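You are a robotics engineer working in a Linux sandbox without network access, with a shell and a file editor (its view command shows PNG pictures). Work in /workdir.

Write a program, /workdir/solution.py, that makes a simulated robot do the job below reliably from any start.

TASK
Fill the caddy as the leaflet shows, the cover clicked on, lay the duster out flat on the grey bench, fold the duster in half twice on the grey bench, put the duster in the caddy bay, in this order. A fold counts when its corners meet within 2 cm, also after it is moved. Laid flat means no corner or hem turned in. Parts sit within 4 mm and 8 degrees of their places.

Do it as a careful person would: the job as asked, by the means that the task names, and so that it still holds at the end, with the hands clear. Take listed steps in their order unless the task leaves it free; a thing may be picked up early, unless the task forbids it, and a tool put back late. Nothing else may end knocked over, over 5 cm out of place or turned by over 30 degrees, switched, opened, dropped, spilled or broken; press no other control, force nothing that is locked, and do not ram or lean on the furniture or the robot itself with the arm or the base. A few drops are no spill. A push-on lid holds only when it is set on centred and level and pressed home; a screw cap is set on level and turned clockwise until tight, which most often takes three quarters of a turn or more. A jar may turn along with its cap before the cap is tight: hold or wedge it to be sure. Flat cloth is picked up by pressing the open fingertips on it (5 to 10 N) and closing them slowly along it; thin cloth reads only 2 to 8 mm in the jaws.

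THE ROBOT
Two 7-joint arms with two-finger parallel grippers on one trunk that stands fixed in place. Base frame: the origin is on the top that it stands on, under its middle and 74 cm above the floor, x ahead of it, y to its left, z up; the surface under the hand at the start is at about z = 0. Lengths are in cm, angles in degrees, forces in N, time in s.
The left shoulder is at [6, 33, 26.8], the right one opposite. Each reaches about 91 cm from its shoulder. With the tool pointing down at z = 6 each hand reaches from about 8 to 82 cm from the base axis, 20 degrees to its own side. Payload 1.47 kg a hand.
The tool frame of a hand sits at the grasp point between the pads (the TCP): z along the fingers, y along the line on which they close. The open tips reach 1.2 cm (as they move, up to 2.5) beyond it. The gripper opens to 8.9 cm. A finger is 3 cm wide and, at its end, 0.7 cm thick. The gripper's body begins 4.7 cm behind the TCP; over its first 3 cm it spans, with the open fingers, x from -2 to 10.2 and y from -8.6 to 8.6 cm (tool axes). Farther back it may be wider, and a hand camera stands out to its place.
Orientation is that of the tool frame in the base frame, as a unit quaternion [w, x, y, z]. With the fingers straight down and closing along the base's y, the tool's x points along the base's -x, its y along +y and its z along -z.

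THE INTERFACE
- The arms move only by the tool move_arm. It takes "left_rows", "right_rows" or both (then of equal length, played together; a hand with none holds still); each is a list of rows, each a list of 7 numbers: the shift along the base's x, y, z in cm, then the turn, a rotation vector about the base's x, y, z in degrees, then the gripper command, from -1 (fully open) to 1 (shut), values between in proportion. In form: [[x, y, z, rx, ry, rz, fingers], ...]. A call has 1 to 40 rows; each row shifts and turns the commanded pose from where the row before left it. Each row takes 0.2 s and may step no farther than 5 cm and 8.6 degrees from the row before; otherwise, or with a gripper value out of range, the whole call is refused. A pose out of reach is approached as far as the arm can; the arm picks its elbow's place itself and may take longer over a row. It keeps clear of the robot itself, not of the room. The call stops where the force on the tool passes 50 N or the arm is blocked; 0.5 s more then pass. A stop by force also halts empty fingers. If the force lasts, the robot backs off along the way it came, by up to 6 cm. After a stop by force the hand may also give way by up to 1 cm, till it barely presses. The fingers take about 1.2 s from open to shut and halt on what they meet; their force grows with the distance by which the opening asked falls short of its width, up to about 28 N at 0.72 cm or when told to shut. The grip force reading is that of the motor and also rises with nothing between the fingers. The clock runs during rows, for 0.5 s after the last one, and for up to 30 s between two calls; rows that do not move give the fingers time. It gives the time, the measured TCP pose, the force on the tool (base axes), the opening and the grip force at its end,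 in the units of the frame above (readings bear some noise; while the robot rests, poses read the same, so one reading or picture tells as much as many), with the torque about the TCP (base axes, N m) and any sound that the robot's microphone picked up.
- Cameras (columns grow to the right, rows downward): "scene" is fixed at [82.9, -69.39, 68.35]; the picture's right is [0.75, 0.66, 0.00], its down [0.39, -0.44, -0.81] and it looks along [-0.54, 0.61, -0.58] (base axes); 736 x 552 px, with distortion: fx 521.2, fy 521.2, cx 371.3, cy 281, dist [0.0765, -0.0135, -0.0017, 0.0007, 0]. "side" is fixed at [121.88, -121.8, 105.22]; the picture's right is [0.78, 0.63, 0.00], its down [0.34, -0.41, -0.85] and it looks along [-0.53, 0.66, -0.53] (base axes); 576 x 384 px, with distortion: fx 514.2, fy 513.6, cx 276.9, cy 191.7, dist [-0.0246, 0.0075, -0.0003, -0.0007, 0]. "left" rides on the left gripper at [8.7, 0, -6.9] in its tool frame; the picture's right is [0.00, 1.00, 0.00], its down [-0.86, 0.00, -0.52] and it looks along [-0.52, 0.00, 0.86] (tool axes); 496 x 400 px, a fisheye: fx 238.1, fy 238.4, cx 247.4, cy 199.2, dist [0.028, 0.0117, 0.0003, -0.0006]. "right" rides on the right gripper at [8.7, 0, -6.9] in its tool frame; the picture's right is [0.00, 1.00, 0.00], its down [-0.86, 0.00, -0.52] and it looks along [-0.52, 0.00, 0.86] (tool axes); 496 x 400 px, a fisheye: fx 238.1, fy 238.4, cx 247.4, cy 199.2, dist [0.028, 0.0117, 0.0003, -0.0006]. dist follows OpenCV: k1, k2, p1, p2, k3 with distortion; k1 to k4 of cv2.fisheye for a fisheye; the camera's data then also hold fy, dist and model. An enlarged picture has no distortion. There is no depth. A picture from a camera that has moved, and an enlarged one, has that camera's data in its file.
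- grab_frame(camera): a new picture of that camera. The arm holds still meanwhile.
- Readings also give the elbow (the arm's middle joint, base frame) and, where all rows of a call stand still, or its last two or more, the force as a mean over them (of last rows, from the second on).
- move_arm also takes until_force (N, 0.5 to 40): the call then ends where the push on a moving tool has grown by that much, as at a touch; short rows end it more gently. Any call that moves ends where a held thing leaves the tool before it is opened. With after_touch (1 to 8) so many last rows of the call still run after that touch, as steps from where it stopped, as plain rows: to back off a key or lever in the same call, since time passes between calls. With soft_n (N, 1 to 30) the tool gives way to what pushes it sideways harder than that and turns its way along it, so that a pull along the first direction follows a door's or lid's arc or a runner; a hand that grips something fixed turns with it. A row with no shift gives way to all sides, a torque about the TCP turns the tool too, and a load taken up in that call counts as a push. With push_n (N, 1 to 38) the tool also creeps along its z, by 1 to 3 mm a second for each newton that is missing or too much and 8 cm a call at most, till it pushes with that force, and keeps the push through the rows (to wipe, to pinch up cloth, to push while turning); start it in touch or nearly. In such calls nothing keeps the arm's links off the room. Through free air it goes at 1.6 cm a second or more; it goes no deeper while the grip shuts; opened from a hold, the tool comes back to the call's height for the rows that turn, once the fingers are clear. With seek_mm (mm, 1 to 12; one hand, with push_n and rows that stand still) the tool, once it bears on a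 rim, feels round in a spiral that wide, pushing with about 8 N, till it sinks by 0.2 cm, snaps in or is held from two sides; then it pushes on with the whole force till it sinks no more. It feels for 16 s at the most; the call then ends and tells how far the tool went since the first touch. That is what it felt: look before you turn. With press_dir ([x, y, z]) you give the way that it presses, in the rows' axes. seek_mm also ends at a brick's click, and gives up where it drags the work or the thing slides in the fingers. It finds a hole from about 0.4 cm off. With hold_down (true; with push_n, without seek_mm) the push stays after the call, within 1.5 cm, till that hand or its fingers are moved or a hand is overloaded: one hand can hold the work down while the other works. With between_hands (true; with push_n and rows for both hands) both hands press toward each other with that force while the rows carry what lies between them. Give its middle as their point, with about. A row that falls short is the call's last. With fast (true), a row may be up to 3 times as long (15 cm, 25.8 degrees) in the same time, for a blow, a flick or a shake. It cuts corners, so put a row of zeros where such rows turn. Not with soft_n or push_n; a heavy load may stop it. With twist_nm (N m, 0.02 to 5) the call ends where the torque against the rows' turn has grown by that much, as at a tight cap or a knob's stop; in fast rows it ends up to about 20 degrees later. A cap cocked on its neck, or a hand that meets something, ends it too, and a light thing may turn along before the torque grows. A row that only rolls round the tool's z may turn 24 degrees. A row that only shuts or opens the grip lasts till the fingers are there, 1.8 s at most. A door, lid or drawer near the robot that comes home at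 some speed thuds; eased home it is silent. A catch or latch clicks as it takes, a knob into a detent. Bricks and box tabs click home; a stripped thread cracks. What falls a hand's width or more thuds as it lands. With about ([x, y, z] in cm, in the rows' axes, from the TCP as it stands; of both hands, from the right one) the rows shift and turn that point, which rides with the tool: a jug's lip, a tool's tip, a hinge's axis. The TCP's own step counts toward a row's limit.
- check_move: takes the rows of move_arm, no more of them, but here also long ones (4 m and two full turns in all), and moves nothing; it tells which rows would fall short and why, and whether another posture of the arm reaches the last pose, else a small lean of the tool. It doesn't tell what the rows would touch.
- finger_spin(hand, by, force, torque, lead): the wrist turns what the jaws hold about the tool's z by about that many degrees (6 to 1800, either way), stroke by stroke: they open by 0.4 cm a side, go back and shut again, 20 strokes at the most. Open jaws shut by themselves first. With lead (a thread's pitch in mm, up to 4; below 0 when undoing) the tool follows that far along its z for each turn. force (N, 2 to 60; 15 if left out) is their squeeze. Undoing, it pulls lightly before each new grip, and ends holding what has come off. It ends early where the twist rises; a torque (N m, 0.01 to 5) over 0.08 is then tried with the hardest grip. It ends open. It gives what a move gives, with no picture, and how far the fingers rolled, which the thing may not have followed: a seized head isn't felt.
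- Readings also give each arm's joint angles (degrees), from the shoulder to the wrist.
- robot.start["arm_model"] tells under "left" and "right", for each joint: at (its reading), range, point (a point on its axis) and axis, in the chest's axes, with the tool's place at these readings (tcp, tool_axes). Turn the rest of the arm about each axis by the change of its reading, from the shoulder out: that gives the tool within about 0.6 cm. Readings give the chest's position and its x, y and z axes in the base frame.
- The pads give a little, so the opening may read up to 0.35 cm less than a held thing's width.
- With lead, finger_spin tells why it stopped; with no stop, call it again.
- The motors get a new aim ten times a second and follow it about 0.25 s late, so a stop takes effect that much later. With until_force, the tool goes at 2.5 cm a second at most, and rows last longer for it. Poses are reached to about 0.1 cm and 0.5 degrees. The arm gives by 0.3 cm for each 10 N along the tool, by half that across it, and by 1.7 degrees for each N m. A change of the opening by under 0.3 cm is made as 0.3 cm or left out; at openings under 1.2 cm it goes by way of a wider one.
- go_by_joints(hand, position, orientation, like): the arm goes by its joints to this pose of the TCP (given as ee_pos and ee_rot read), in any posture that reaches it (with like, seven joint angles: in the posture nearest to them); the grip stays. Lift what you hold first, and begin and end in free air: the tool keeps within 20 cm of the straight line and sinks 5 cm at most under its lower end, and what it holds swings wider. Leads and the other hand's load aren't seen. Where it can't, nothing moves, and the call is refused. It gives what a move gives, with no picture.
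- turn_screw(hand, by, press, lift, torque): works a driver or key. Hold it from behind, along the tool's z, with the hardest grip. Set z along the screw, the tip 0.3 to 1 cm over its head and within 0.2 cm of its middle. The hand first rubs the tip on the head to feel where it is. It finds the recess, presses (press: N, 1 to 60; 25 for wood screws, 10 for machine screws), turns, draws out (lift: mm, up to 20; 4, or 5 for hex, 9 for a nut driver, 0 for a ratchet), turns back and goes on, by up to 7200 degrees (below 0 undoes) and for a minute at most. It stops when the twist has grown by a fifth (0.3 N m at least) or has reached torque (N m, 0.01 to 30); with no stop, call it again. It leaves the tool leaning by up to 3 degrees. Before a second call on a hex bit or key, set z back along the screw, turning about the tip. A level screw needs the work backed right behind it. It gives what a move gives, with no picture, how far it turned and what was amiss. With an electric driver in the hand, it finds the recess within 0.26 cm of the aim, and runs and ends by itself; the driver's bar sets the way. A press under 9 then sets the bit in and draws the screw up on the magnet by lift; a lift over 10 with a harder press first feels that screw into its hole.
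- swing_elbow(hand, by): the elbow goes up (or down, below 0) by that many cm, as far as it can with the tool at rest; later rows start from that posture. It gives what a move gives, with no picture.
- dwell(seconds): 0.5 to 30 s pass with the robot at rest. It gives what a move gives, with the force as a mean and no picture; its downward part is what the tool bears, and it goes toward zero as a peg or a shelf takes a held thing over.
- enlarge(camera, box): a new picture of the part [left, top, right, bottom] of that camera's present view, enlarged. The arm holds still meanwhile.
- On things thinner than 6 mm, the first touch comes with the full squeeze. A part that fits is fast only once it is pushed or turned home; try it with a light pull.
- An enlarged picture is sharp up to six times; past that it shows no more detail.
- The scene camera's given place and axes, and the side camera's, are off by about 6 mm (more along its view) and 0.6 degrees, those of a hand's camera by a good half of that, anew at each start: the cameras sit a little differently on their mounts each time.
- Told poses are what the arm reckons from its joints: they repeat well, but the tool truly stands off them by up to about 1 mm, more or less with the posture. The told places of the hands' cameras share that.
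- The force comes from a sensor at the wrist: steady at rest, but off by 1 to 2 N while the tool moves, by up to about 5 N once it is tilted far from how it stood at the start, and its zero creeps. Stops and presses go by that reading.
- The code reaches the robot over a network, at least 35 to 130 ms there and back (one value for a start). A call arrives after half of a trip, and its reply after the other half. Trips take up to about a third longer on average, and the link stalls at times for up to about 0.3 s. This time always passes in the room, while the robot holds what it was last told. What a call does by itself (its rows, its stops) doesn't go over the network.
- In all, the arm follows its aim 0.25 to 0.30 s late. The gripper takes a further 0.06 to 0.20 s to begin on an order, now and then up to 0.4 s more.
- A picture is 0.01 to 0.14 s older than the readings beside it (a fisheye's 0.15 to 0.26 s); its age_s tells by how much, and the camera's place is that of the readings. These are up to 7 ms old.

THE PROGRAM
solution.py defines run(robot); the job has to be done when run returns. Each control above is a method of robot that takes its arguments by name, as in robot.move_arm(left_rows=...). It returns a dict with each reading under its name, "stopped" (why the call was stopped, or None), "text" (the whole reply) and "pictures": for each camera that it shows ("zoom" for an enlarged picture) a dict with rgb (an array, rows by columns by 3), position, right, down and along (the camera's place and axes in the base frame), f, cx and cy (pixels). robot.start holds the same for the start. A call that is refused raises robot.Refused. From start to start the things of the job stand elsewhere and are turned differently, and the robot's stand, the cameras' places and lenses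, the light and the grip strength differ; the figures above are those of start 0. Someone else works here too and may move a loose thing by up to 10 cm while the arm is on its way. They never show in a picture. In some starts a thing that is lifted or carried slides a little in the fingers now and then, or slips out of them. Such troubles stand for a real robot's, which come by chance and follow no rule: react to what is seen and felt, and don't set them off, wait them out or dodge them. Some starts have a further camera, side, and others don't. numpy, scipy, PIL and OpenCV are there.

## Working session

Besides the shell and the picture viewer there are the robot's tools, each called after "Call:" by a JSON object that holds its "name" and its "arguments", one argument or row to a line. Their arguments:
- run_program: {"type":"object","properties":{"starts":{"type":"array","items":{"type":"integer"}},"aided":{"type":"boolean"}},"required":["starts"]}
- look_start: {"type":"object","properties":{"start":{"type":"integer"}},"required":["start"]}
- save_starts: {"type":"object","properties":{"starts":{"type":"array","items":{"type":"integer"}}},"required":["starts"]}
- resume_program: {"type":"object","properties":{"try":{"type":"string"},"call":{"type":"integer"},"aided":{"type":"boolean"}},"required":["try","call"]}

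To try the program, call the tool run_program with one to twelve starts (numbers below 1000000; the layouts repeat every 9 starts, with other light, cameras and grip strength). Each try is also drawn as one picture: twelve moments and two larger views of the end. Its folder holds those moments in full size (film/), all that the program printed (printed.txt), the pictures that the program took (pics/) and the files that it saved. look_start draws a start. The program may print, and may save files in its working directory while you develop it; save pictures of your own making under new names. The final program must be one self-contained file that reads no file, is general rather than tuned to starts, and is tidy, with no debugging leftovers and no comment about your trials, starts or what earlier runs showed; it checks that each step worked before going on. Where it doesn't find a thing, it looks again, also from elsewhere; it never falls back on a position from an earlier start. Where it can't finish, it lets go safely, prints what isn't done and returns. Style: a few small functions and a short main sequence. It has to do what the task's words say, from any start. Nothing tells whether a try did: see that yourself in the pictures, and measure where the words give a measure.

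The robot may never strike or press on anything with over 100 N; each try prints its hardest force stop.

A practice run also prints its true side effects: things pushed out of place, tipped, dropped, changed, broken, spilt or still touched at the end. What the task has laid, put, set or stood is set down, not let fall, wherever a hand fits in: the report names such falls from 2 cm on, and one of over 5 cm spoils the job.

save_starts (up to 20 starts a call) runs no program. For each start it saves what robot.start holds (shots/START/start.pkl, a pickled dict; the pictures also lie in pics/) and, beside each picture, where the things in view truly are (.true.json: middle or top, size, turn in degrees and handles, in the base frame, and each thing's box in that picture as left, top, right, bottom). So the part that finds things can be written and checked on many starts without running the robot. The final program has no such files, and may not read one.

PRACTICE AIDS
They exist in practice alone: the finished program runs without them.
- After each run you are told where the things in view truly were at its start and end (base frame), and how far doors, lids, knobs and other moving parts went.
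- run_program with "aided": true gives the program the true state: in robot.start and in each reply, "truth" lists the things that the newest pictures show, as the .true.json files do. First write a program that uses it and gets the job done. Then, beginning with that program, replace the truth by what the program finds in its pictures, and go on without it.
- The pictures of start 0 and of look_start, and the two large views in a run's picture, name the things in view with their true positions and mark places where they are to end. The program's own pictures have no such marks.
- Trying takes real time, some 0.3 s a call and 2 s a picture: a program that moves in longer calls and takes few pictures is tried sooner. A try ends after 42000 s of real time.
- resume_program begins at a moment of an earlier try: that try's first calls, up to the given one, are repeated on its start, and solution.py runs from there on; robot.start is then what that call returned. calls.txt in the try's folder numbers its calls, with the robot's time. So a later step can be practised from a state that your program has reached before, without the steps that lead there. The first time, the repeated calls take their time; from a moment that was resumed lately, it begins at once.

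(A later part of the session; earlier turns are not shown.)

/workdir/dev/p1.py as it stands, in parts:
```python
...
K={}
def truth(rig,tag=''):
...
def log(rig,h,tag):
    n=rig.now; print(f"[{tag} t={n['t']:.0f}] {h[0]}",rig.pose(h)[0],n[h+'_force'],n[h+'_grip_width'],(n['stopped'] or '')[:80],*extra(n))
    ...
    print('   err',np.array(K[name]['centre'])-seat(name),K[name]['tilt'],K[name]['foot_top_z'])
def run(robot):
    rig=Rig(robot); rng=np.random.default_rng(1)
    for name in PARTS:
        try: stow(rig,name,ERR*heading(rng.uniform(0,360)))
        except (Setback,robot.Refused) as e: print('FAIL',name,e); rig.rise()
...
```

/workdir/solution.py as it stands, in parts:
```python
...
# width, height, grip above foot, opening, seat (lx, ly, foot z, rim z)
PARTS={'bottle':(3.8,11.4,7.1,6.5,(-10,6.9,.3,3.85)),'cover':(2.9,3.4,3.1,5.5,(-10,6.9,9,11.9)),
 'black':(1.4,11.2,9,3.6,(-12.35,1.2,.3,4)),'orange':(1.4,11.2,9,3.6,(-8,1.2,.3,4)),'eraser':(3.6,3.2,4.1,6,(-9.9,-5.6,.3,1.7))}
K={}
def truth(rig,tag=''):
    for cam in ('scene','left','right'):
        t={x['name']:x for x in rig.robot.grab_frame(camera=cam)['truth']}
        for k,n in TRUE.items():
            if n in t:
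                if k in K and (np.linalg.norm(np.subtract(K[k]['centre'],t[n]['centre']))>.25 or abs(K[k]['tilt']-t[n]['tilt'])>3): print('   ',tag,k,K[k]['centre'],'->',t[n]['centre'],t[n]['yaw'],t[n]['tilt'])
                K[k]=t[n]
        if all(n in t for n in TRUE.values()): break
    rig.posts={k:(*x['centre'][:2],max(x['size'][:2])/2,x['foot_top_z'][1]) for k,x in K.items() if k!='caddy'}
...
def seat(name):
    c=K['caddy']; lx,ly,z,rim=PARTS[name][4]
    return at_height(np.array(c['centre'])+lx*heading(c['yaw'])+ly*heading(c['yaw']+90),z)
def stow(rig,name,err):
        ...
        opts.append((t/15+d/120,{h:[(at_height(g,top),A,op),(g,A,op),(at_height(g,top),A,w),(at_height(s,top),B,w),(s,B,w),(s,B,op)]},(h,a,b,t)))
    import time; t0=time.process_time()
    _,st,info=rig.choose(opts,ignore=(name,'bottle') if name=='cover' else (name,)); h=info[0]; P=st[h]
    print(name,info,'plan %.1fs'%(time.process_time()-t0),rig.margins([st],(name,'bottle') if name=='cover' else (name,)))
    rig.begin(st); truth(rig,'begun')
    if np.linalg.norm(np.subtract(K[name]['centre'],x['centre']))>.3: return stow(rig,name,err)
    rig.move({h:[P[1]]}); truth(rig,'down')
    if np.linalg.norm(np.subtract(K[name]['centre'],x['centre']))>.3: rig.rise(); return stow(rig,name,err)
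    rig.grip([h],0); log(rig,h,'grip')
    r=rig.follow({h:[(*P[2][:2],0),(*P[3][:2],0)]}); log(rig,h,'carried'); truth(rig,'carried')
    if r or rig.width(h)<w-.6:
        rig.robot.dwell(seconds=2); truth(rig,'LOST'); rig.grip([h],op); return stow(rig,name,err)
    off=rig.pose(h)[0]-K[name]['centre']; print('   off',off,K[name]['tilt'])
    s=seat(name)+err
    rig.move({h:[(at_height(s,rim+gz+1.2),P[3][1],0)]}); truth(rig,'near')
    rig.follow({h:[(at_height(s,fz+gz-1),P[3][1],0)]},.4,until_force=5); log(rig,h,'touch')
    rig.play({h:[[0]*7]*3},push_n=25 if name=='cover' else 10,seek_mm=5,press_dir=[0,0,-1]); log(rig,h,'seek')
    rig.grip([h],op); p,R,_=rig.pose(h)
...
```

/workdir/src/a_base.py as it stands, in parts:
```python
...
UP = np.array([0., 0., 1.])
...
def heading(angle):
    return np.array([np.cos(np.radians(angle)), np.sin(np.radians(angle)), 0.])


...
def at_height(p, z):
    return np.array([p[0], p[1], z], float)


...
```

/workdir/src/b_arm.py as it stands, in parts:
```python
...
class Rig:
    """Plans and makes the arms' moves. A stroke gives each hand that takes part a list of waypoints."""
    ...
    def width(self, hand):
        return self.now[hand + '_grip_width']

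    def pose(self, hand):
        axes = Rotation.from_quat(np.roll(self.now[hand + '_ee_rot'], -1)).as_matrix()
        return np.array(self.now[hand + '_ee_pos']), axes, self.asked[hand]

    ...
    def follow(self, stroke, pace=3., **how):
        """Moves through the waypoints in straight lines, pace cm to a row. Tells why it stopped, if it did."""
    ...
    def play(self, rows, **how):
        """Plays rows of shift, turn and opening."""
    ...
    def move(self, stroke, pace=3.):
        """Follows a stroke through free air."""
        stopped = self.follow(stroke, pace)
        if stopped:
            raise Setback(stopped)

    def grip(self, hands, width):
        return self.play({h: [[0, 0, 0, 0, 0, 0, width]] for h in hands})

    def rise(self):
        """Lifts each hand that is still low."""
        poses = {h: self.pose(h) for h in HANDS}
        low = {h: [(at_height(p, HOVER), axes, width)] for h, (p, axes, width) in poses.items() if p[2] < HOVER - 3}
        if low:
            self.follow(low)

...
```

```bash
cd /workdir && ls runs | tail -3
sed -n 1,60p runs/031_start0/calls.txt | cut -c1-200; ls runs/031_start0
```

```text
029_start0
030_start0
031_start0
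1 0.1 s grab_frame
2 3.3 s go_by_joints
3 5.7 s go_by_joints
4 7.1 s move_arm
5 7.2 s grab_frame
6 7.2 s grab_frame
7 7.3 s grab_frame
8 8.9 s move_arm
9 9.0 s grab_frame
10 9.1 s grab_frame
11 9.2 s grab_frame
12 11.4 s move_arm
13 17.3 s move_arm
14 17.4 s grab_frame
15 18.6 s move_arm
16 18.7 s grab_frame
17 22.1 s move_arm
18 39.4 s move_arm
19 41.4 s move_arm
20 43.1 s move_arm
21 43.1 s grab_frame
22 43.2 s grab_frame
23 45.6 s go_by_joints
24 49.7 s go_by_joints
25 51.0 s move_arm
26 51.0 s grab_frame
27 51.1 s grab_frame
28 51.2 s grab_frame
29 52.8 s move_arm
30 52.9 s grab_frame
31 53.0 s grab_frame
32 53.0 s grab_frame
33 54.5 s move_arm
34 60.1 s move_arm
35 60.1 s grab_frame
36 61.0 s move_arm
37 61.0 s grab_frame
38 64.2 s move_arm
39 81.4 s move_arm
40 83.0 s move_arm
41 84.0 s move_arm
42 84.1 s grab_frame
43 84.2 s grab_frame
44 85.6 s move_arm
45 91.2 s go_by_joints
46 94.5 s go_by_joints
47 96.1 s move_arm
48 96.2 s grab_frame
49 96.2 s grab_frame
50 96.3 s grab_frame
51 98.0 s move_arm
52 98.0 s grab_frame
53 98.1 s grab_frame
54 98.2 s grab_frame
55 99.8 s move_arm
56 104.8 s move_arm
57 104.9 s grab_frame
58 106.1 s move_arm
59 106.2 s grab_frame
60 107.9 s move_arm
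calls.txt
film
film.png
pics
printed.txt
solution.py
```

View /workdir/runs/031_start0/film.png

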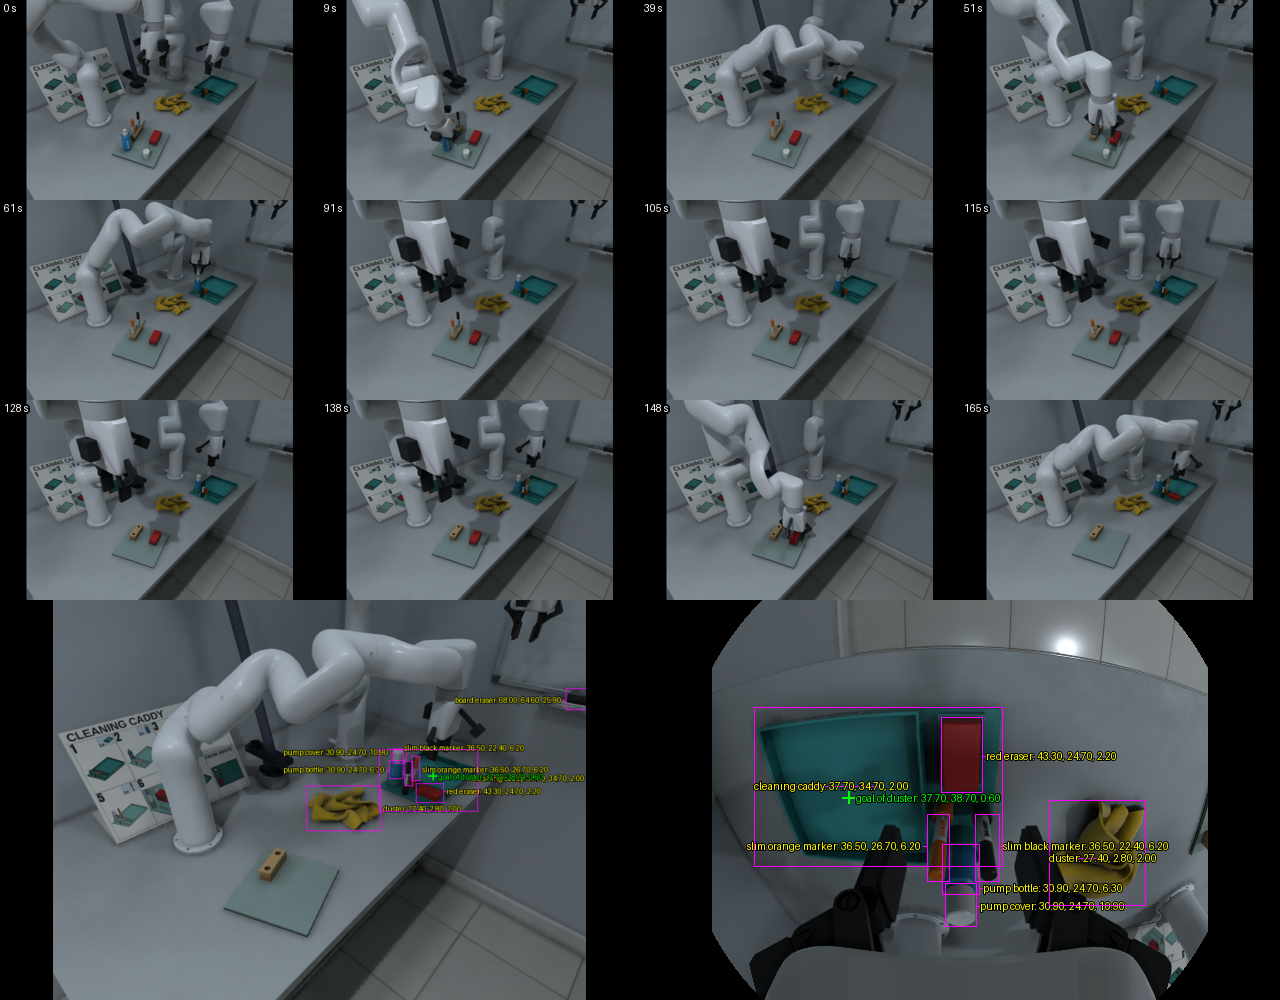

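```bash
cd /workdir && python3 - <<'EOF'
s=open('dev/p1.py').read()
s=s[:s.index('def run(robot)')]
open('dev/plib.py','w').write(s)
EOF
cat > dev/p2.py <<'EOF'
def run(robot):
    rig=Rig(robot); h='right'; rig.asked[h]=0; truth(rig); print(K['cover'],K['bottle'])
    print(list(rig.now))
    for f in (10,16,22,28,35):
        rig.play({h:[[0]*7]*8},push_n=f,press_dir=[0,0,-1]); log(rig,h,'push%d'%f); print({k:v for k,v in rig.now.items() if 'sound' in k or 'heard' in k}); truth(rig); print(K['cover']['foot_top_z'])
    print(rig.now['text'])
    p,R,_=rig.pose(h)
    rig.follow({h:[(p+1.2*UP,R,0)]},.2); log(rig,h,'pull'); truth(rig)
EOF
cat src/a_base.py src/b_arm.py dev/plib.py dev/p2.py > solution.py
```

```text
(no output)
```

Call:
{"name": "resume_program", "arguments": {
  "try": "031_start0",
  "call": 38,
  "aided": true
}}

```text
start 0: the program ran to its end; ended at 78 s after 13 calls; force stops 0; side effects: cc bottle is still touched; cc lid is still touched; picture: runs/032_start0/film.png
truly, at the start (base frame, cm): pump bottle middle [33.5, -36.5, 6.6], turned 111.0 degrees; slim black marker middle [29.2, -25.3, 6.9], turned 111.0 degrees; slim orange marker middle [31.2, -30.4, 6.9], turned 111.0 degrees; red eraser middle [39.7, -24.6, 2.5], turned 111.0 degrees; pump cover middle [43.2, -33.9, 2.6], turned 111.0 degrees; duster middle [27.4, 2.8, 2.0], its own corners [[36.1, 7.5, 0.3], [35.7, -2.5, 0.4], [17.6, -3.1, 0.3], [26.1, 14.9, 0.6]], 29% lying open; grey bench top [12.6, -2.0, 0.0], turned -90.0 degrees; caddy bay top [37.6, 39.0, 0.6], turned 90.0 degrees; cleaning caddy middle [37.6, 35.0, 2.0], turned 90.0 degrees; small parts board middle [36.4, -30.1, 1.9], turned 111.0 degrees
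truly, at the end (base frame, cm): pump bottle middle [30.5, 24.8, 6.3], turned 169.0 degrees; slim black marker middle [29.2, -25.3, 6.9], turned 111.0 degrees; slim orange marker middle [31.2, -30.4, 6.9], turned 111.0 degrees; red eraser middle [39.7, -24.6, 2.5], turned 111.0 degrees; pump cover middle [30.5, 24.8, 10.8], turned 107.0 degrees; duster middle [27.4, 2.8, 2.0], its own corners [[36.1, 7.5, 0.3], [35.7, -2.5, 0.4], [17.6, -3.1, 0.3], [26.1, 14.9, 0.6]], 29% lying open; grey bench top [12.6, -2.0, 0.0], turned -90.0 degrees; caddy bay top [37.5, 38.6, 0.6], turned 89.0 degrees; cleaning caddy middle [37.4, 34.6, 2.0], turned 89.0 degrees; board eraser middle [68.0, 64.6, 25.9], turned 0.0 degrees
{'name': 'pump cover', 'centre': [30.4, 24.5, 11.0], 'size': [2.9, 2.9, 3.4], 'yaw': 109.0, 'tilt': 0, 'foot_top_z': [9.2, 12.7]} {'name': 'pump bottle', 'centre': [30.5, 24.5, 6.3], 'size': [3.8, 3.8, 11.4], 'yaw': 170.0, 'tilt': 0, 'foot_top_z': [0.6, 12.0]}
['stopped', 'text', 't', 'left_ee_pos', 'left_ee_rot', 'left_force', 'left_torque', 'left_grip_width', 'left_gripper_force', 'left_joint angles', 'left_elbow', 'right_ee_pos', 'right_ee_rot', 'right_force', 'right_torque', 'right_grip_width', 'right_gripper_force', 'right_joint angles', 'right_elbow', "right joints allow a turn about the tool's z of", 'chest position', 'chest axes', 'stopped in row 13 (right hand)', 'truth', 'pictures', 'arm_model']
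[push10 t=66] r [30.47 24.76 12.33] [1.3, -1.1, 8.7] 2.83 
{}
[9.2, 12.6]
[push16 t=69] r [30.51 24.82 12.23] [0.2, -3.7, 14.5] 2.83  heard: snap
{'heard': 'snap'}
[9.1, 12.5]
[push22 t=71] r [30.52 24.84 12.22] [-0.7, -5.4, 21.2] 2.83 
{}
[9.1, 12.5]
[push28 t=73] r [30.51 24.93 12.18] [-1.8, -8.7, 28.3] 2.83 
{}
[9.1, 12.6]
[push35 t=76] r [30.47 25.08 11.64] [-3.8, -10.9, 35.3] 2.79 
{}
[9.1, 12.6]
t: 75.7
left_ee_pos: [50.01, 47.98, 45.03]
left_ee_rot: [0.001, 0.708, -0.706, -0.002]
left_force: [0.1, -0.2, 0.1]
left_mean force: [0.1, -0.22, 0.12]
left_torque: [0.05, 0.01, 0.01]
left_grip_width: 8.88
left_gripper_force: 0.1
left_joint angles: [-1.1, 3.0, -18.6, 76.6, 0.8, 100.7, -109.4]
left_elbow: [12.49, 34.79, 55.81]
right_ee_pos: [30.47, 25.08, 11.64]
right_ee_rot: [-0.003, 0.868, -0.497, -0.004]
right_force: [-3.8, -10.9, 35.3]
right_mean force: [-3.13, -9.42, 31.95]
right_torque: [-0.46, 0.37, 0.04]
right_grip_width: 2.79
right_gripper_force: 27.6
right_joint angles: [46.0, 40.5, 28.7, 83.0, -20.3, 61.2, 138.1]
right_elbow: [19.81, -14.99, 46.09]
right joints allow a turn about the tool's z of: [70.0, -330.0]
chest position: [-0.01, -0.02, 26.79]
chest axes: [[1.0, 0.0, 0.0004], [0.0, 1.0, 0.0003], [-0.0004, -0.0003, 1.0]]
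[pull t=78] r [30.47 25.03 11.63] [-0.1, -0.2, 16.7] 2.79
```

```bash
cd /workdir && cat $(ls -d runs/* | tail -1)/printed.txt | cut -c1-430 | head -22
```

```text
{'name': 'pump cover', 'centre': [30.4, 24.5, 11.0], 'size': [2.9, 2.9, 3.4], 'yaw': 109.0, 'tilt': 0, 'foot_top_z': [9.2, 12.7]} {'name': 'pump bottle', 'centre': [30.5, 24.5, 6.3], 'size': [3.8, 3.8, 11.4], 'yaw': 170.0, 'tilt': 0, 'foot_top_z': [0.6, 12.0]}
['stopped', 'text', 't', 'left_ee_pos', 'left_ee_rot', 'left_force', 'left_torque', 'left_grip_width', 'left_gripper_force', 'left_joint angles', 'left_elbow', 'right_ee_pos', 'right_ee_rot', 'right_force', 'right_torque', 'right_grip_width', 'right_gripper_force', 'right_joint angles', 'right_elbow', "right joints allow a turn about the tool's z of", 'chest position', 'chest axes', 'stopped in row 13 (right hand)', 'truth', '
[push10 t=66] r [30.47 24.76 12.33] [1.3, -1.1, 8.7] 2.83 
{}
[9.2, 12.6]
[push16 t=69] r [30.51 24.82 12.23] [0.2, -3.7, 14.5] 2.83  heard: snap
{'heard': 'snap'}
[9.1, 12.5]
[push22 t=71] r [30.52 24.84 12.22] [-0.7, -5.4, 21.2] 2.83 
{}
[9.1, 12.5]
[push28 t=73] r [30.51 24.93 12.18] [-1.8, -8.7, 28.3] 2.83 
{}
[9.1, 12.6]
[push35 t=76] r [30.47 25.08 11.64] [-3.8, -10.9, 35.3] 2.79 
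{}
[9.1, 12.6]
t: 75.7
left_ee_pos: [50.01, 47.98, 45.03]
left_ee_rot: [0.001, 0.708, -0.706, -0.002]
left_force: [0.1, -0.2, 0.1]
left_mean force: [0.1, -0.22, 0.12]
```

```bash
cd /workdir
python3 - <<'EOF'
s=open('dev/plib.py').read()
s=s.replace(".3,3.85)",".6,3.85)").replace(".3,4)",".6,4)").replace(".3,1.7)",".6,1.7)").replace("6.9,9,11.9","6.9,9.15,11.9")
a=s.index("    r=rig.follow({h:[(*P[2][:2],0)")
s=s[:a]+'''    for k in (2,3):
        r=rig.follow({h:[(*P[k][:2],0)]}); truth(rig,'carry%d'%k,name)
        if r or rig.width(h)<w-.6:
            log(rig,h,'LOST'); rig.now=rig.robot.dwell(seconds=2); truth(rig,'LOST'); rig.grip([h],op); return stow(rig,name,err)
    off=rig.pose(h)[0]-K[name]['centre']-(gz-ht/2)*UP
    if np.linalg.norm(off)>.25 or K[name]['tilt']>1: print('   SLID',off,K[name]['tilt'])
    s=seat(name)+err; tg=at_height(s,rim+gz+1.2)
    rig.move({h:[(tg,P[3][1],0)]}); e1=rig.pose(h)[0]-tg
    rig.move({h:[(tg,P[3][1],0)]}); e2=rig.pose(h)[0]-tg; truth(rig,'near',name)
    rig.follow({h:[(at_height(s,fz+gz-1),P[3][1],0)]},.4,until_force=4); z=rig.pose(h)[0][2]-fz-gz
    print('   e',e1,e2,'touch',round(z,2),(rig.pose(h)[0]-tg)[:2])
    if z>.5: rig.play({h:[[0]*7]*3},push_n=10,seek_mm=5,press_dir=[0,0,-1]); log(rig,h,'seek')
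    if name=='cover':
        for f in (12,18,24,30):
            rig.play({h:[[0]*7]*8},push_n=f,soft_n=2,press_dir=[0,0,-1]); log(rig,h,'press')
            if rig.now.get('heard'): break
    rig.grip([h],op); p,R,_=rig.pose(h)
    rig.move({h:[(at_height(p,top),R,op)]}); truth(rig,'set',name)
    print('   err',np.array(K[name]['centre'])-seat(name)-ht/2*UP,K[name]['tilt'])
'''
s=s.replace("def truth(rig,tag=''):","def truth(rig,tag='',skip=None):").replace("if k in K and (","if k in K and k!=skip and (")
s=s.replace("    rig.grip([h],0); log(rig,h,'grip')","    rig.grip([h],0)")
s=s.replace("for cam in ('scene','left','right'):","for cam in ('scene',):")
open('dev/plib.py','w').write(s)
EOF
cat > dev/p3.py <<'EOF'
def run(robot):
    rig=Rig(robot); rng=np.random.default_rng(1)
    for name in PARTS:
        try: stow(rig,name,.0*heading(rng.uniform(0,360)))
        except (Setback,robot.Refused) as e: print('FAIL',name,e); rig.rise()
    print('.'*1400)
EOF
cat src/a_base.py src/b_arm.py dev/plib.py dev/p3.py > solution.py
```

```text
(no output)
```

Call:
{"name": "run_program", "arguments": {
  "starts": [1,2,3,4,5,8],
  "aided": true
}}

```text
start 1: the program ran to its end; ended at 163 s after 98 calls; force stops 0; side effects: none; picture: runs/033_start1/film.png
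truly, at the start (base frame, cm): pump bottle middle [30.6, -30.1, 6.6], turned 98.0 degrees; slim black marker middle [28.9, -18.2, 6.9], turned 98.0 degrees; slim orange marker middle [29.7, -23.7, 6.9], turned 98.0 degrees; red eraser middle [39.3, -19.8, 2.5], turned 98.0 degrees; pump cover middle [40.6, -29.8, 2.6], turned 98.0 degrees; duster middle [27.4, 2.8, 2.0], its own corners [[36.1, 7.5, 0.3], [35.7, -2.5, 0.4], [17.6, -3.1, 0.3], [26.1, 14.9, 0.6]], 29% lying open; grey bench top [12.6, -2.0, 0.0], turned -90.0 degrees; caddy bay top [37.6, 39.0, 0.6], turned 90.0 degrees; small parts board middle [34.8, -24.5, 1.9], turned 98.0 degrees; cleaning caddy middle [37.6, 35.0, 2.0], turned 90.0 degrees
truly, at the end (base frame, cm): pump bottle middle [30.6, 24.5, 6.3], turned 96.0 degrees; slim black marker middle [36.1, 22.0, 6.2], turned 97.0 degrees; slim orange marker middle [36.2, 26.3, 6.2], turned 97.0 degrees; red eraser middle [42.9, 24.1, 2.2], turned 179.0 degrees; pump cover middle [30.6, 24.5, 10.8], turned 96.0 degrees; duster middle [27.4, 2.8, 2.0], its own corners [[36.1, 7.5, 0.3], [35.7, -2.5, 0.4], [17.6, -3.1, 0.3], [26.1, 14.9, 0.6]], 29% lying open; grey bench top [12.6, -2.0, 0.0], turned -90.0 degrees; caddy bay top [37.8, 38.3, 0.6], turned 88.0 degrees; cleaning caddy middle [37.7, 34.3, 2.0], turned 88.0 degrees; board eraser middle [68.0, 64.6, 25.9], turned 0.0 degrees
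.21] [0.1, -2.4, 17.1] 2.88  heard: snap
   err [-0.    0.1  -0.05] 0
black ('left', 120, 120, 0) plan 0.4s [1.02]
   e [0.03 0.02 0.01] [0.01 0.02 0.01] touch 0.06 [-0.01 -0.01]
   err [0.   0.05 0.  ] 0
orange ('left', 60, 60, 0) plan 0.4s [0.08]
   e [0.07 0.01 0.04] [ 0.06  0.03 -0.08] touch 3.07 [-0.03 -0.01]
[seek t=117] l [36.23 26.46  9.53] [3.4, -1.5, 7.1] 1.37  the left tool went since the first touch: [-0.23, -0.53, -0.02]
    set bottle [30.7, 25.1, 6.3] -> [30.7, 24.6, 6.3] 97.0 0
    set cover [30.7, 25.1, 10.8] -> [30.7, 24.6, 10.8] 97.0 0
    set black [36.4, 22.7, 6.2] -> [36.3, 22.2, 6.2] 98.0 0
    set caddy [37.6, 35.0, 2.0] -> [37.7, 34.5, 2.0] 89.0 0
   err [ 0.04 -0.02  0.  ] 0
eraser ('right', 98.0, 179.0, 0) plan 0.1s [1.19]
   e [ 0.06 -0.02  0.01] [ 0.03 -0.03 -0.03] touch 0.99 [0.02 0.04]
[seek t=160] r [42.88 24.1   4.72] [3.5, 0.1, 6.9] 3.6  the right tool went since the first touch: [-0.31, -0.47, -0.03]
    set black [36.3, 22.2, 6.2] -> [36.1, 22.0, 6.2] 97.0 0
    set orange [36.4, 26.5, 6.2] -> [36.2, 26.3, 6.2] 97.0 0
   err [-0.05 -0.11  0.  ] 0
.....................................................................................................................................................................................................................................................................................................................................................................................................................................................................................................................................................................................................................................................................................................................................................................................................................................................................................................................................................................................................................................................................................................................................................................................................................................................................................................................................................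...................................................................................................

start 2: the program ran to its end; ended at 52 s after 42 calls; force stops 0; side effects: none; picture: runs/033_start2/film.png
truly, at the start (base frame, cm): pump bottle middle [6.8, -17.0, 6.6], turned 52.0 degrees; slim black marker middle [14.2, -7.5, 6.9], turned 52.0 degrees; slim orange marker middle [10.8, -11.9, 6.9], turned 52.0 degrees; red eraser middle [20.2, -16.1, 2.5], turned 52.0 degrees; pump cover middle [14.0, -23.9, 2.6], turned 52.0 degrees; duster middle [28.4, 10.9, 2.0], its own corners [[37.9, 8.1, 0.3], [30.5, 1.3, 0.4], [17.4, 13.6, 0.3], [36.1, 20.4, 0.6]], 29% lying open; grey bench top [14.6, 18.0, 0.0], turned -135.0 degrees; caddy bay top [61.2, 29.3, 0.6], turned 45.0 degrees; cleaning caddy middle [58.4, 26.5, 2.0], turned 45.0 degrees; small parts board middle [13.8, -16.1, 1.9], turned 52.0 degrees
truly, at the end (base frame, cm): pump bottle middle [6.8, -17.0, 6.6], turned 52.0 degrees; slim black marker middle [48.8, 18.6, 6.2], turned 52.0 degrees; slim orange marker middle [51.9, 21.6, 6.2], turned 52.0 degrees; red eraser middle [20.2, -16.1, 2.5], turned 52.0 degrees; pump cover middle [14.0, -23.9, 2.6], turned 52.0 degrees; duster middle [28.4, 10.9, 2.0], its own corners [[37.9, 8.1, 0.3], [30.5, 1.3, 0.4], [17.4, 13.6, 0.3], [36.1, 20.4, 0.6]], 29% lying open; grey bench top [14.6, 18.0, 0.0], turned -135.0 degrees; caddy bay top [61.2, 29.3, 0.6], turned 45.0 degrees; cleaning caddy middle [58.4, 26.4, 2.0], turned 45.0 degrees
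bottle ('left', 210, 210, 0) plan 0.4s [0.26]
FAIL bottle it found no way there; nothing moved
cover ('left', 120, 120, 20) plan 0.3s [0.02]
FAIL cover it found no way there; nothing moved
black ('left', 30, 30, 0) plan 0.3s [2.67]
   e [-0.04 -0.06 -0.06] [-0.07  0.05  0.02] touch 0.05 [-0.03 -0.03]
   err [0.08 0.08 0.  ] 0
orange ('left', 210, 210, 0) plan 0.4s [1.62]
   e [-0.06 -0.06  0.05] [ 0.01 -0.02 -0.09] touch -0.02 [ 0.02 -0.05]
   err [0.01 0.01 0.  ] 0
eraser ('left', 52.0, 135.0, 0) plan 0.1s [1.23]
FAIL eraser it found no way there; nothing moved
........................................................................................................................................................................................................................................................................................................................................................................................................................................................................................................................................................................................................................................................................................................................................................................................................................................................................................................................................................................................................................................................................................................................................................................................................................................................................................................................................................................................................................................................

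start 3: the program ran to its end; ended at 103 s after 60 calls; force stops 0; side effects: none; picture: runs/033_start3/film.png
truly, at the start (base frame, cm): pump bottle middle [8.9, -11.6, 6.6], turned 19.0 degrees; slim black marker middle [20.2, -7.6, 6.9], turned 19.0 degrees; slim orange marker middle [15.0, -9.4, 6.9], turned 19.0 degrees; red eraser middle [20.7, -18.1, 2.5], turned 19.0 degrees; pump cover middle [11.2, -21.4, 2.6], turned 19.0 degrees; duster middle [28.4, 10.9, 2.0], its own corners [[37.9, 8.1, 0.3], [30.5, 1.3, 0.4], [17.4, 13.6, 0.3], [36.1, 20.4, 0.6]], 29% lying open; grey bench top [14.6, 18.0, 0.0], turned -135.0 degrees; caddy bay top [61.2, 29.3, 0.6], turned 45.0 degrees; small parts board middle [15.2, -14.7, 1.9], turned 19.0 degrees; cleaning caddy middle [58.4, 26.5, 2.0], turned 45.0 degrees
truly, at the end (base frame, cm): pump bottle middle [25.0, -3.7, 5.7], turned -58.0 degrees; slim black marker middle [20.2, -7.6, 6.9], turned 19.0 degrees; slim orange marker middle [51.5, 21.6, 6.2], turned 19.0 degrees; red eraser middle [55.0, 15.3, 2.2], turned -46.0 degrees; pump cover middle [11.2, -21.3, 2.6], turned 19.0 degrees; duster middle [28.4, 10.9, 2.0], its own corners [[37.9, 8.1, 0.3], [30.5, 1.3, 0.4], [17.4, 13.6, 0.3], [36.1, 20.4, 0.6]], 29% lying open; grey bench top [14.6, 18.0, 0.0], turned -135.0 degrees; caddy bay top [61.0, 29.1, 0.6], turned 44.0 degrees; cleaning caddy middle [58.1, 26.3, 2.0], turned 44.0 degrees
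2] -> [46.5, 24.3, 12.0] 19.0 0
cover ('left', 0, 30, 20) plan 0.4s [0.98]
FAIL cover it found no way there; nothing moved
black ('left', 270, 270, 0) plan 0.3s [0.12]
FAIL black stopped (left hand): the held thing left the tool; the commanded pose is now the measured one
    pre bottle [46.5, 24.3, 12.0] -> [24.8, -3.7, 5.7] -60.0 1
orange ('left', 30, 30, 0) plan 0.4s [3.09]
   e [ 0.01 -0.12  0.  ] [-0.    0.13 -0.01] touch 3.11 [-0.04  0.01]
[seek t=73] l [51.38 21.44  9.58] [2.1, -2.4, 6.9] 1.36  the left tool went since the first touch: [-0.55, -0.24, -0.02]
    set caddy [58.4, 26.5, 2.0] -> [58.1, 26.1, 2.0] 44.0 0
   err [-0.01 -0.11  0.  ] 0
eraser ('left', 199.0, 134.0, 0) plan 0.1s [1.16]
   SLID [ 0.06 -0.17  0.22] 1
   e [ 0.01 -0.02 -0.06] [ 0.01 -0.03  0.04] touch 1.28 [-0.02 -0.05]
[seek t=100] l [55.06 15.15  4.98] [0.0, -0.4, 0.8] 3.6 stopped in row 3 (left hand): it sank and bears again, or is held from two sides the left tool went since the first touch: [0.08, 0.06, -1.01]
    set orange [51.5, 21.3, 6.2] -> [51.5, 21.6, 6.2] 19.0 0
   err [ 0.13 -0.09  0.  ] 0
.....................................................................................................................................................................................................................................................................................................................................................................................................................................................................................................................................................................................................................................................................................................................................................................................................................................................................................................................................................................................................................................................................................................................................................................................................................................................................................................................................................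...................................................................................................

start 4: the program ran to its end; ended at 148 s after 105 calls; force stops 0; side effects: none; picture: runs/033_start4/film.png
truly, at the start (base frame, cm): pump bottle middle [30.5, -35.4, 6.6], turned 86.0 degrees; slim black marker middle [31.3, -23.5, 6.9], turned 86.0 degrees; slim orange marker middle [30.9, -28.9, 6.9], turned 86.0 degrees; red eraser middle [41.1, -27.1, 2.5], turned 86.0 degrees; pump cover middle [40.4, -37.1, 2.6], turned 86.0 degrees; duster middle [27.4, 2.8, 2.0], its own corners [[36.1, 7.5, 0.3], [35.7, -2.5, 0.4], [17.6, -3.1, 0.3], [26.1, 14.9, 0.6]], 29% lying open; grey bench top [12.6, -2.0, 0.0], turned -90.0 degrees; caddy bay top [37.6, 39.0, 0.6], turned 90.0 degrees; small parts board middle [35.8, -30.8, 1.9], turned 86.0 degrees; cleaning caddy middle [37.6, 35.0, 2.0], turned 90.0 degrees
truly, at the end (base frame, cm): pump bottle middle [30.8, 25.0, 6.3], turned 93.0 degrees; slim black marker middle [36.5, 22.6, 6.2], turned 86.0 degrees; slim orange marker middle [36.4, 27.0, 6.2], turned 86.0 degrees; red eraser middle [43.2, 25.0, 2.2], turned 0.0 degrees; pump cover middle [30.8, 25.0, 10.8], turned 85.0 degrees; duster middle [27.4, 2.8, 2.0], its own corners [[36.1, 7.5, 0.3], [35.7, -2.5, 0.4], [17.6, -3.1, 0.3], [26.1, 14.9, 0.6]], 29% lying open; grey bench top [12.6, -2.0, 0.0], turned -90.0 degrees; caddy bay top [37.6, 39.0, 0.6], turned 90.0 degrees; cleaning caddy middle [37.6, 35.0, 2.0], turned 90.0 degrees; board eraser middle [68.0, 64.6, 25.9], turned 0.0 degrees
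ack [31.3, -23.5, 6.9] -> [30.7, -23.6, 6.9] 86.0 0
    carry2 orange [30.9, -28.9, 6.9] -> [30.3, -29.1, 6.9] 86.0 0
    carry2 eraser [41.1, -27.1, 2.5] -> [40.4, -27.3, 2.5] 86.0 0
   e [-0.03 -0.04  0.08] [-0.02 -0.06 -0.04] touch 1.29 [-0.   -0.06]
[seek t=62] r [30.83 24.97 12.34] [0.0, -0.4, 1.1] 2.89 stopped in row 3 (right hand): it sank and bears again, or is held from two side the right tool went since the first touch: [0.01, -0.08, -1.2]
[press t=65] r [30.9  25.05 12.32] [-1.0, -2.5, 12.8] 2.89 
[press t=67] r [30.86 25.01 12.3 ] [-0.7, -2.0, 17.3] 2.89 
[press t=69] r [30.87 24.93 12.19] [-0.7, -1.4, 22.9] 2.89  heard: snap
   err [ 0.1   0.1  -0.05] 0
black ('left', 120, 120, 0) plan 0.4s [1.08]
   e [ 0.06 -0.01 -0.03] [-0.09 -0.05  0.01] touch 0.05 [ 0.12 -0.02]
   err [0.1  0.05 0.  ] 0
orange ('left', 240, 240, 0) plan 0.4s [0.13]
   e [ 0.06 -0.08  0.05] [-0.07  0.04  0.04] touch 0.04 [0.02 0.04]
   err [0.  0.1 0. ] 0
eraser ('right', 266.0, 180.0, 0) plan 0.1s [1.26]
   e [-0.01  0.06  0.02] [-0.06 -0.02 -0.13] touch 0.0 [ 0.01 -0.05]
   err [ 0.  -0.1  0. ] 0
.....................................................................................................................................................................................................................................................................................................................................................................................................................................................................................................................................................................................................................................................................................................................................................................................................................................................................................................................................................................................................................................................................................................................................................................................................................................................................................................................................................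...................................................................................................

start 5: the program ran to its end; ended at 165 s after 107 calls; force stops 0; side effects: none; picture: runs/033_start5/film.png
truly, at the start (base frame, cm): pump bottle middle [32.1, -33.4, 6.6], turned 84.0 degrees; slim black marker middle [33.4, -21.5, 6.9], turned 84.0 degrees; slim orange marker middle [32.8, -26.9, 6.9], turned 84.0 degrees; red eraser middle [43.0, -25.5, 2.5], turned 84.0 degrees; pump cover middle [41.9, -35.4, 2.6], turned 84.0 degrees; duster middle [27.4, 2.8, 2.0], its own corners [[36.1, 7.5, 0.3], [35.7, -2.5, 0.4], [17.6, -3.1, 0.3], [26.1, 14.9, 0.6]], 29% lying open; grey bench top [12.6, -2.0, 0.0], turned -90.0 degrees; caddy bay top [37.6, 39.0, 0.6], turned 90.0 degrees; small parts board middle [37.6, -29.0, 1.9], turned 84.0 degrees; cleaning caddy middle [37.6, 35.0, 2.0], turned 90.0 degrees
truly, at the end (base frame, cm): pump bottle middle [30.1, 25.1, 6.3], turned 115.0 degrees; slim black marker middle [35.6, 22.7, 6.2], turned 84.0 degrees; slim orange marker middle [35.8, 26.9, 6.2], turned 115.0 degrees; red eraser middle [42.5, 24.9, 2.2], turned -1.0 degrees; pump cover middle [30.1, 25.1, 10.8], turned 84.0 degrees; duster middle [27.4, 2.8, 2.0], its own corners [[36.1, 7.5, 0.3], [35.7, -2.5, 0.4], [17.6, -3.1, 0.3], [26.1, 14.9, 0.6]], 29% lying open; grey bench top [12.6, -2.0, 0.0], turned -90.0 degrees; caddy bay top [37.2, 38.9, 0.6], turned 89.0 degrees; cleaning caddy middle [37.1, 34.9, 2.0], turned 89.0 degrees; board eraser middle [68.0, 64.6, 25.9], turned 0.0 degrees
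-1.2, 14.9] 2.88  heard: snap
   err [ 0.07  0.08 -0.05] 0
black ('left', 120, 120, 0) plan 0.4s [0.9]
   e [ 0.06 -0.02 -0.03] [-0.07  0.02  0.08] touch 3.16 [-0.01 -0.  ]
[seek t=110] l [35.8  22.54  9.61] [-0.3, 0.2, 0.7] 1.36 stopped in row 3 (left hand): it sank and bears again, or is held from two sides the left tool went since the first touch: [-0.06, -0.02, -3.16]
   err [-0.08  0.13  0.  ] 0
orange ('left', 30, 60, 0) plan 0.4s [0.03]
   e [ 0.04 -0.02 -0.05] [-0.   -0.02  0.06] touch 3.18 [-0.01 -0.02]
[seek t=135] l [35.79 26.87  9.55] [-0.3, -0.1, 0.8] 1.36 stopped in row 3 (left hand): it sank and bears again, or is held from two sides the left tool went since the first touch: [-0.12, 0.04, -3.2]
   err [-0.06 -0.02  0.  ] 0
eraser ('right', 264.0, 179.0, 0) plan 0.1s [1.25]
   e [ 0.07 -0.01  0.07] [-0.06 -0.04 -0.04] touch 1.09 [0.02 0.01]
[seek t=162] r [42.65 24.81  4.72] [-0.6, -1.2, 0.7] 3.6 stopped in row 3 (right hand): it sank and bears again, or is held from two side the right tool went since the first touch: [-0.05, -0.01, -1.03]
   err [-0.03 -0.    0.  ] 0
.....................................................................................................................................................................................................................................................................................................................................................................................................................................................................................................................................................................................................................................................................................................................................................................................................................................................................................................................................................................................................................................................................................................................................................................................................................................................................................................................................................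...................................................................................................

start 8: the program ran to its end; ended at 144 s after 97 calls; force stops 0; side effects: none; picture: runs/033_start8/film.png
truly, at the start (base frame, cm): pump bottle middle [30.0, -21.3, 6.6], turned 84.0 degrees; slim black marker middle [31.3, -9.4, 6.9], turned 84.0 degrees; slim orange marker middle [30.7, -14.8, 6.9], turned 84.0 degrees; red eraser middle [40.9, -13.5, 2.5], turned 84.0 degrees; pump cover middle [39.8, -23.4, 2.6], turned 84.0 degrees; duster middle [27.4, 12.8, 2.0], its own corners [[36.1, 17.5, 0.3], [35.7, 7.5, 0.4], [17.7, 6.9, 0.3], [26.1, 24.9, 0.6]], 29% lying open; grey bench top [12.6, 8.0, 0.0], turned -90.0 degrees; caddy bay top [37.6, 49.0, 0.6], turned 90.0 degrees; small parts board middle [35.5, -16.9, 1.9], turned 84.0 degrees; cleaning caddy middle [37.6, 45.0, 2.0], turned 90.0 degrees
truly, at the end (base frame, cm): pump bottle middle [30.7, 34.5, 6.3], turned 52.0 degrees; slim black marker middle [36.3, 32.1, 6.2], turned 83.0 degrees; slim orange marker middle [36.3, 36.4, 6.2], turned 94.0 degrees; red eraser middle [43.1, 34.3, 2.2], turned -1.0 degrees; pump cover middle [30.7, 34.5, 10.8], turned 79.0 degrees; duster middle [27.4, 12.8, 2.0], its own corners [[36.1, 17.5, 0.3], [35.7, 7.5, 0.4], [17.7, 6.9, 0.3], [26.1, 24.9, 0.6]], 29% lying open; grey bench top [12.6, 8.0, 0.0], turned -90.0 degrees; caddy bay top [37.7, 48.4, 0.6], turned 89.0 degrees; cleaning caddy middle [37.7, 44.4, 2.0], turned 89.0 degrees
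r [-0.   0.1  0. ] 0
cover ('right', 270, 270, 20) plan 0.4s [3.34]
   e [ 0.04 -0.02  0.13] [-0.04  0.03 -0.06] touch 0.06 [-0.02  0.05]
[press t=46] r [30.73 35.16 12.28] [-0.3, -1.0, 11.2] 2.84 
[press t=48] r [30.76 35.13 12.17] [-0.5, -2.6, 17.7] 2.84  heard: snap
   err [-0.    0.1  -0.05] 0
black ('right', 300, 300, 20) plan 0.4s [1.11]
   e [ 0.01 -0.03  0.01] [ 0.   -0.04 -0.02] touch -0.03 [0.03 0.05]
   err [0.   0.05 0.  ] 0
orange ('left', 60, 60, 20) plan 0.4s [0.98]
   e [ 0.05 -0.04 -0.07] [ 0.02 -0.07  0.09] touch 3.25 [-0.01  0.03]
[seek t=115] l [36.18 36.56  9.64] [3.4, -1.6, 8.3] 1.37  the left tool went since the first touch: [-0.27, -0.47, -0.03]
    set bottle [30.7, 35.1, 6.3] -> [30.6, 34.6, 6.3] 52.0 0
    set cover [30.7, 35.1, 10.8] -> [30.6, 34.6, 10.8] 79.0 0
    set black [36.4, 32.7, 6.2] -> [36.2, 32.1, 6.2] 83.0 0
    set caddy [37.6, 45.0, 2.0] -> [37.6, 44.4, 2.0] 89.0 0
   err [ 0.04 -0.02  0.  ] 0
eraser ('left', 264.0, 179.0, 0) plan 0.1s [1.19]
   e [ 0.01 -0.02 -0.03] [-0.02 -0.03  0.05] touch 0.02 [ 0.04 -0.05]
   err [-0.03 -0.1   0.  ] 0
.....................................................................................................................................................................................................................................................................................................................................................................................................................................................................................................................................................................................................................................................................................................................................................................................................................................................................................................................................................................................................................................................................................................................................................................................................................................................................................................................................................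...................................................................................................
```

```bash
cd /workdir; for d in runs/033*; do echo == $d; grep -v '^\.\.\.' $d/printed.txt | grep -E 'FAIL|LOST|SLID|LYING|->|press|seek|plan' | cut -c1-170; done
```

```text
== runs/033_start1
bottle ('right', 330, 330, 20) plan 0.4s [1.72]
cover ('right', 120, 120, 0) plan 0.4s [4.16]
[press t=48] r [30.74 25.1  12.33] [-0.6, -2.4, 12.3] 2.88 
[press t=50] r [30.7  25.04 12.21] [0.1, -2.4, 17.1] 2.88  heard: snap
black ('left', 120, 120, 0) plan 0.4s [1.02]
orange ('left', 60, 60, 0) plan 0.4s [0.08]
[seek t=117] l [36.23 26.46  9.53] [3.4, -1.5, 7.1] 1.37  the left tool went since the first touch: [-0.23, -0.53, -0.02]
    set bottle [30.7, 25.1, 6.3] -> [30.7, 24.6, 6.3] 97.0 0
    set cover [30.7, 25.1, 10.8] -> [30.7, 24.6, 10.8] 97.0 0
    set black [36.4, 22.7, 6.2] -> [36.3, 22.2, 6.2] 98.0 0
    set caddy [37.6, 35.0, 2.0] -> [37.7, 34.5, 2.0] 89.0 0
eraser ('right', 98.0, 179.0, 0) plan 0.1s [1.19]
[seek t=160] r [42.88 24.1   4.72] [3.5, 0.1, 6.9] 3.6  the right tool went since the first touch: [-0.31, -0.47, -0.03]
    set black [36.3, 22.2, 6.2] -> [36.1, 22.0, 6.2] 97.0 0
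    set orange [36.4, 26.5, 6.2] -> [36.2, 26.3, 6.2] 97.0 0
== runs/033_start2
bottle ('left', 210, 210, 0) plan 0.4s [0.26]
FAIL bottle it found no way there; nothing moved
cover ('left', 120, 120, 20) plan 0.3s [0.02]
FAIL cover it found no way there; nothing moved
black ('left', 30, 30, 0) plan 0.3s [2.67]
orange ('left', 210, 210, 0) plan 0.4s [1.62]
eraser ('left', 52.0, 135.0, 0) plan 0.1s [1.23]
FAIL eraser it found no way there; nothing moved
== runs/033_start3
bottle ('left', 30, 30, 0) plan 0.4s [0.45]
FAIL bottle stopped in row 3 (left hand): the held thing left the tool; the commanded pose is now the measured one
    pre bottle [46.6, 24.2, 19.2] -> [46.5, 24.3, 12.0] 19.0 0
cover ('left', 0, 30, 20) plan 0.4s [0.98]
FAIL cover it found no way there; nothing moved
black ('left', 270, 270, 0) plan 0.3s [0.12]
FAIL black stopped (left hand): the held thing left the tool; the commanded pose is now the measured one
    pre bottle [46.5, 24.3, 12.0] -> [24.8, -3.7, 5.7] -60.0 1
orange ('left', 30, 30, 0) plan 0.4s [3.09]
[seek t=73] l [51.38 21.44  9.58] [2.1, -2.4, 6.9] 1.36  the left tool went since the first touch: [-0.55, -0.24, -0.02]
    set caddy [58.4, 26.5, 2.0] -> [58.1, 26.1, 2.0] 44.0 0
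eraser ('left', 199.0, 134.0, 0) plan 0.1s [1.16]
   SLID [ 0.06 -0.17  0.22] 1
[seek t=100] l [55.06 15.15  4.98] [0.0, -0.4, 0.8] 3.6 stopped in row 3 (left hand): it sank and bears again, or is held from two sides the left tool went since the firs
    set orange [51.5, 21.3, 6.2] -> [51.5, 21.6, 6.2] 19.0 0
== runs/033_start4
bottle ('right', 330, 330, 20) plan 0.4s [0.93]
cover ('right', 120, 120, 0) plan 0.4s [3.52]
    down cover [40.4, -37.1, 2.6] -> [31.6, -33.1, 2.6] 86.0 0
cover ('right', 300, 300, 20) plan 0.4s [0.75]
    carry2 black [31.3, -23.5, 6.9] -> [30.7, -23.6, 6.9] 86.0 0
    carry2 orange [30.9, -28.9, 6.9] -> [30.3, -29.1, 6.9] 86.0 0
    carry2 eraser [41.1, -27.1, 2.5] -> [40.4, -27.3, 2.5] 86.0 0
[seek t=62] r [30.83 24.97 12.34] [0.0, -0.4, 1.1] 2.89 stopped in row 3 (right hand): it sank and bears again, or is held from two side the right tool went since the fir
[press t=65] r [30.9  25.05 12.32] [-1.0, -2.5, 12.8] 2.89 
[press t=67] r [30.86 25.01 12.3 ] [-0.7, -2.0, 17.3] 2.89 
[press t=69] r [30.87 24.93 12.19] [-0.7, -1.4, 22.9] 2.89  heard: snap
black ('left', 120, 120, 0) plan 0.4s [1.08]
orange ('left', 240, 240, 0) plan 0.4s [0.13]
eraser ('right', 266.0, 180.0, 0) plan 0.1s [1.26]
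== runs/033_start5
bottle ('right', 300, 330, 20) plan 0.4s [1.38]
[seek t=41] r [30.22 25.07  7.33] [1.2, 1.2, 5.4] 3.64  the right tool went since the first touch: [-0.56, 0.03, -0.35]
    set caddy [37.6, 35.0, 2.0] -> [37.2, 34.9, 2.0] 89.0 0
cover ('right', 120, 120, 0) plan 0.4s [3.1]
    down cover [41.9, -35.4, 2.6] -> [34.6, -30.4, 2.6] 85.0 0
cover ('right', 300, 300, 0) plan 0.4s [0.37]
[press t=79] r [30.2  25.17 12.34] [-0.1, -0.9, 11.3] 2.88 
[press t=81] r [30.2  25.17 11.66] [-0.9, -1.2, 14.9] 2.88  heard: snap
black ('left', 120, 120, 0) plan 0.4s [0.9]
[seek t=110] l [35.8  22.54  9.61] [-0.3, 0.2, 0.7] 1.36 stopped in row 3 (left hand): it sank and bears again, or is held from two sides the left tool went since the fir
orange ('left', 30, 60, 0) plan 0.4s [0.03]
[seek t=135] l [35.79 26.87  9.55] [-0.3, -0.1, 0.8] 1.36 stopped in row 3 (left hand): it sank and bears again, or is held from two sides the left tool went since the fi
eraser ('right', 264.0, 179.0, 0) plan 0.1s [1.25]
[seek t=162] r [42.65 24.81  4.72] [-0.6, -1.2, 0.7] 3.6 stopped in row 3 (right hand): it sank and bears again, or is held from two side the right tool went since the fi
== runs/033_start8
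bottle ('right', 330, 300, 20) plan 0.4s [1.12]
cover ('right', 270, 270, 20) plan 0.4s [3.34]
[press t=46] r [30.73 35.16 12.28] [-0.3, -1.0, 11.2] 2.84 
[press t=48] r [30.76 35.13 12.17] [-0.5, -2.6, 17.7] 2.84  heard: snap
black ('right', 300, 300, 20) plan 0.4s [1.11]
orange ('left', 60, 60, 20) plan 0.4s [0.98]
[seek t=115] l [36.18 36.56  9.64] [3.4, -1.6, 8.3] 1.37  the left tool went since the first touch: [-0.27, -0.47, -0.03]
    set bottle [30.7, 35.1, 6.3] -> [30.6, 34.6, 6.3] 52.0 0
    set cover [30.7, 35.1, 10.8] -> [30.6, 34.6, 10.8] 79.0 0
    set black [36.4, 32.7, 6.2] -> [36.2, 32.1, 6.2] 83.0 0
    set caddy [37.6, 45.0, 2.0] -> [37.6, 44.4, 2.0] 89.0 0
eraser ('left', 264.0, 179.0, 0) plan 0.1s [1.19]
```

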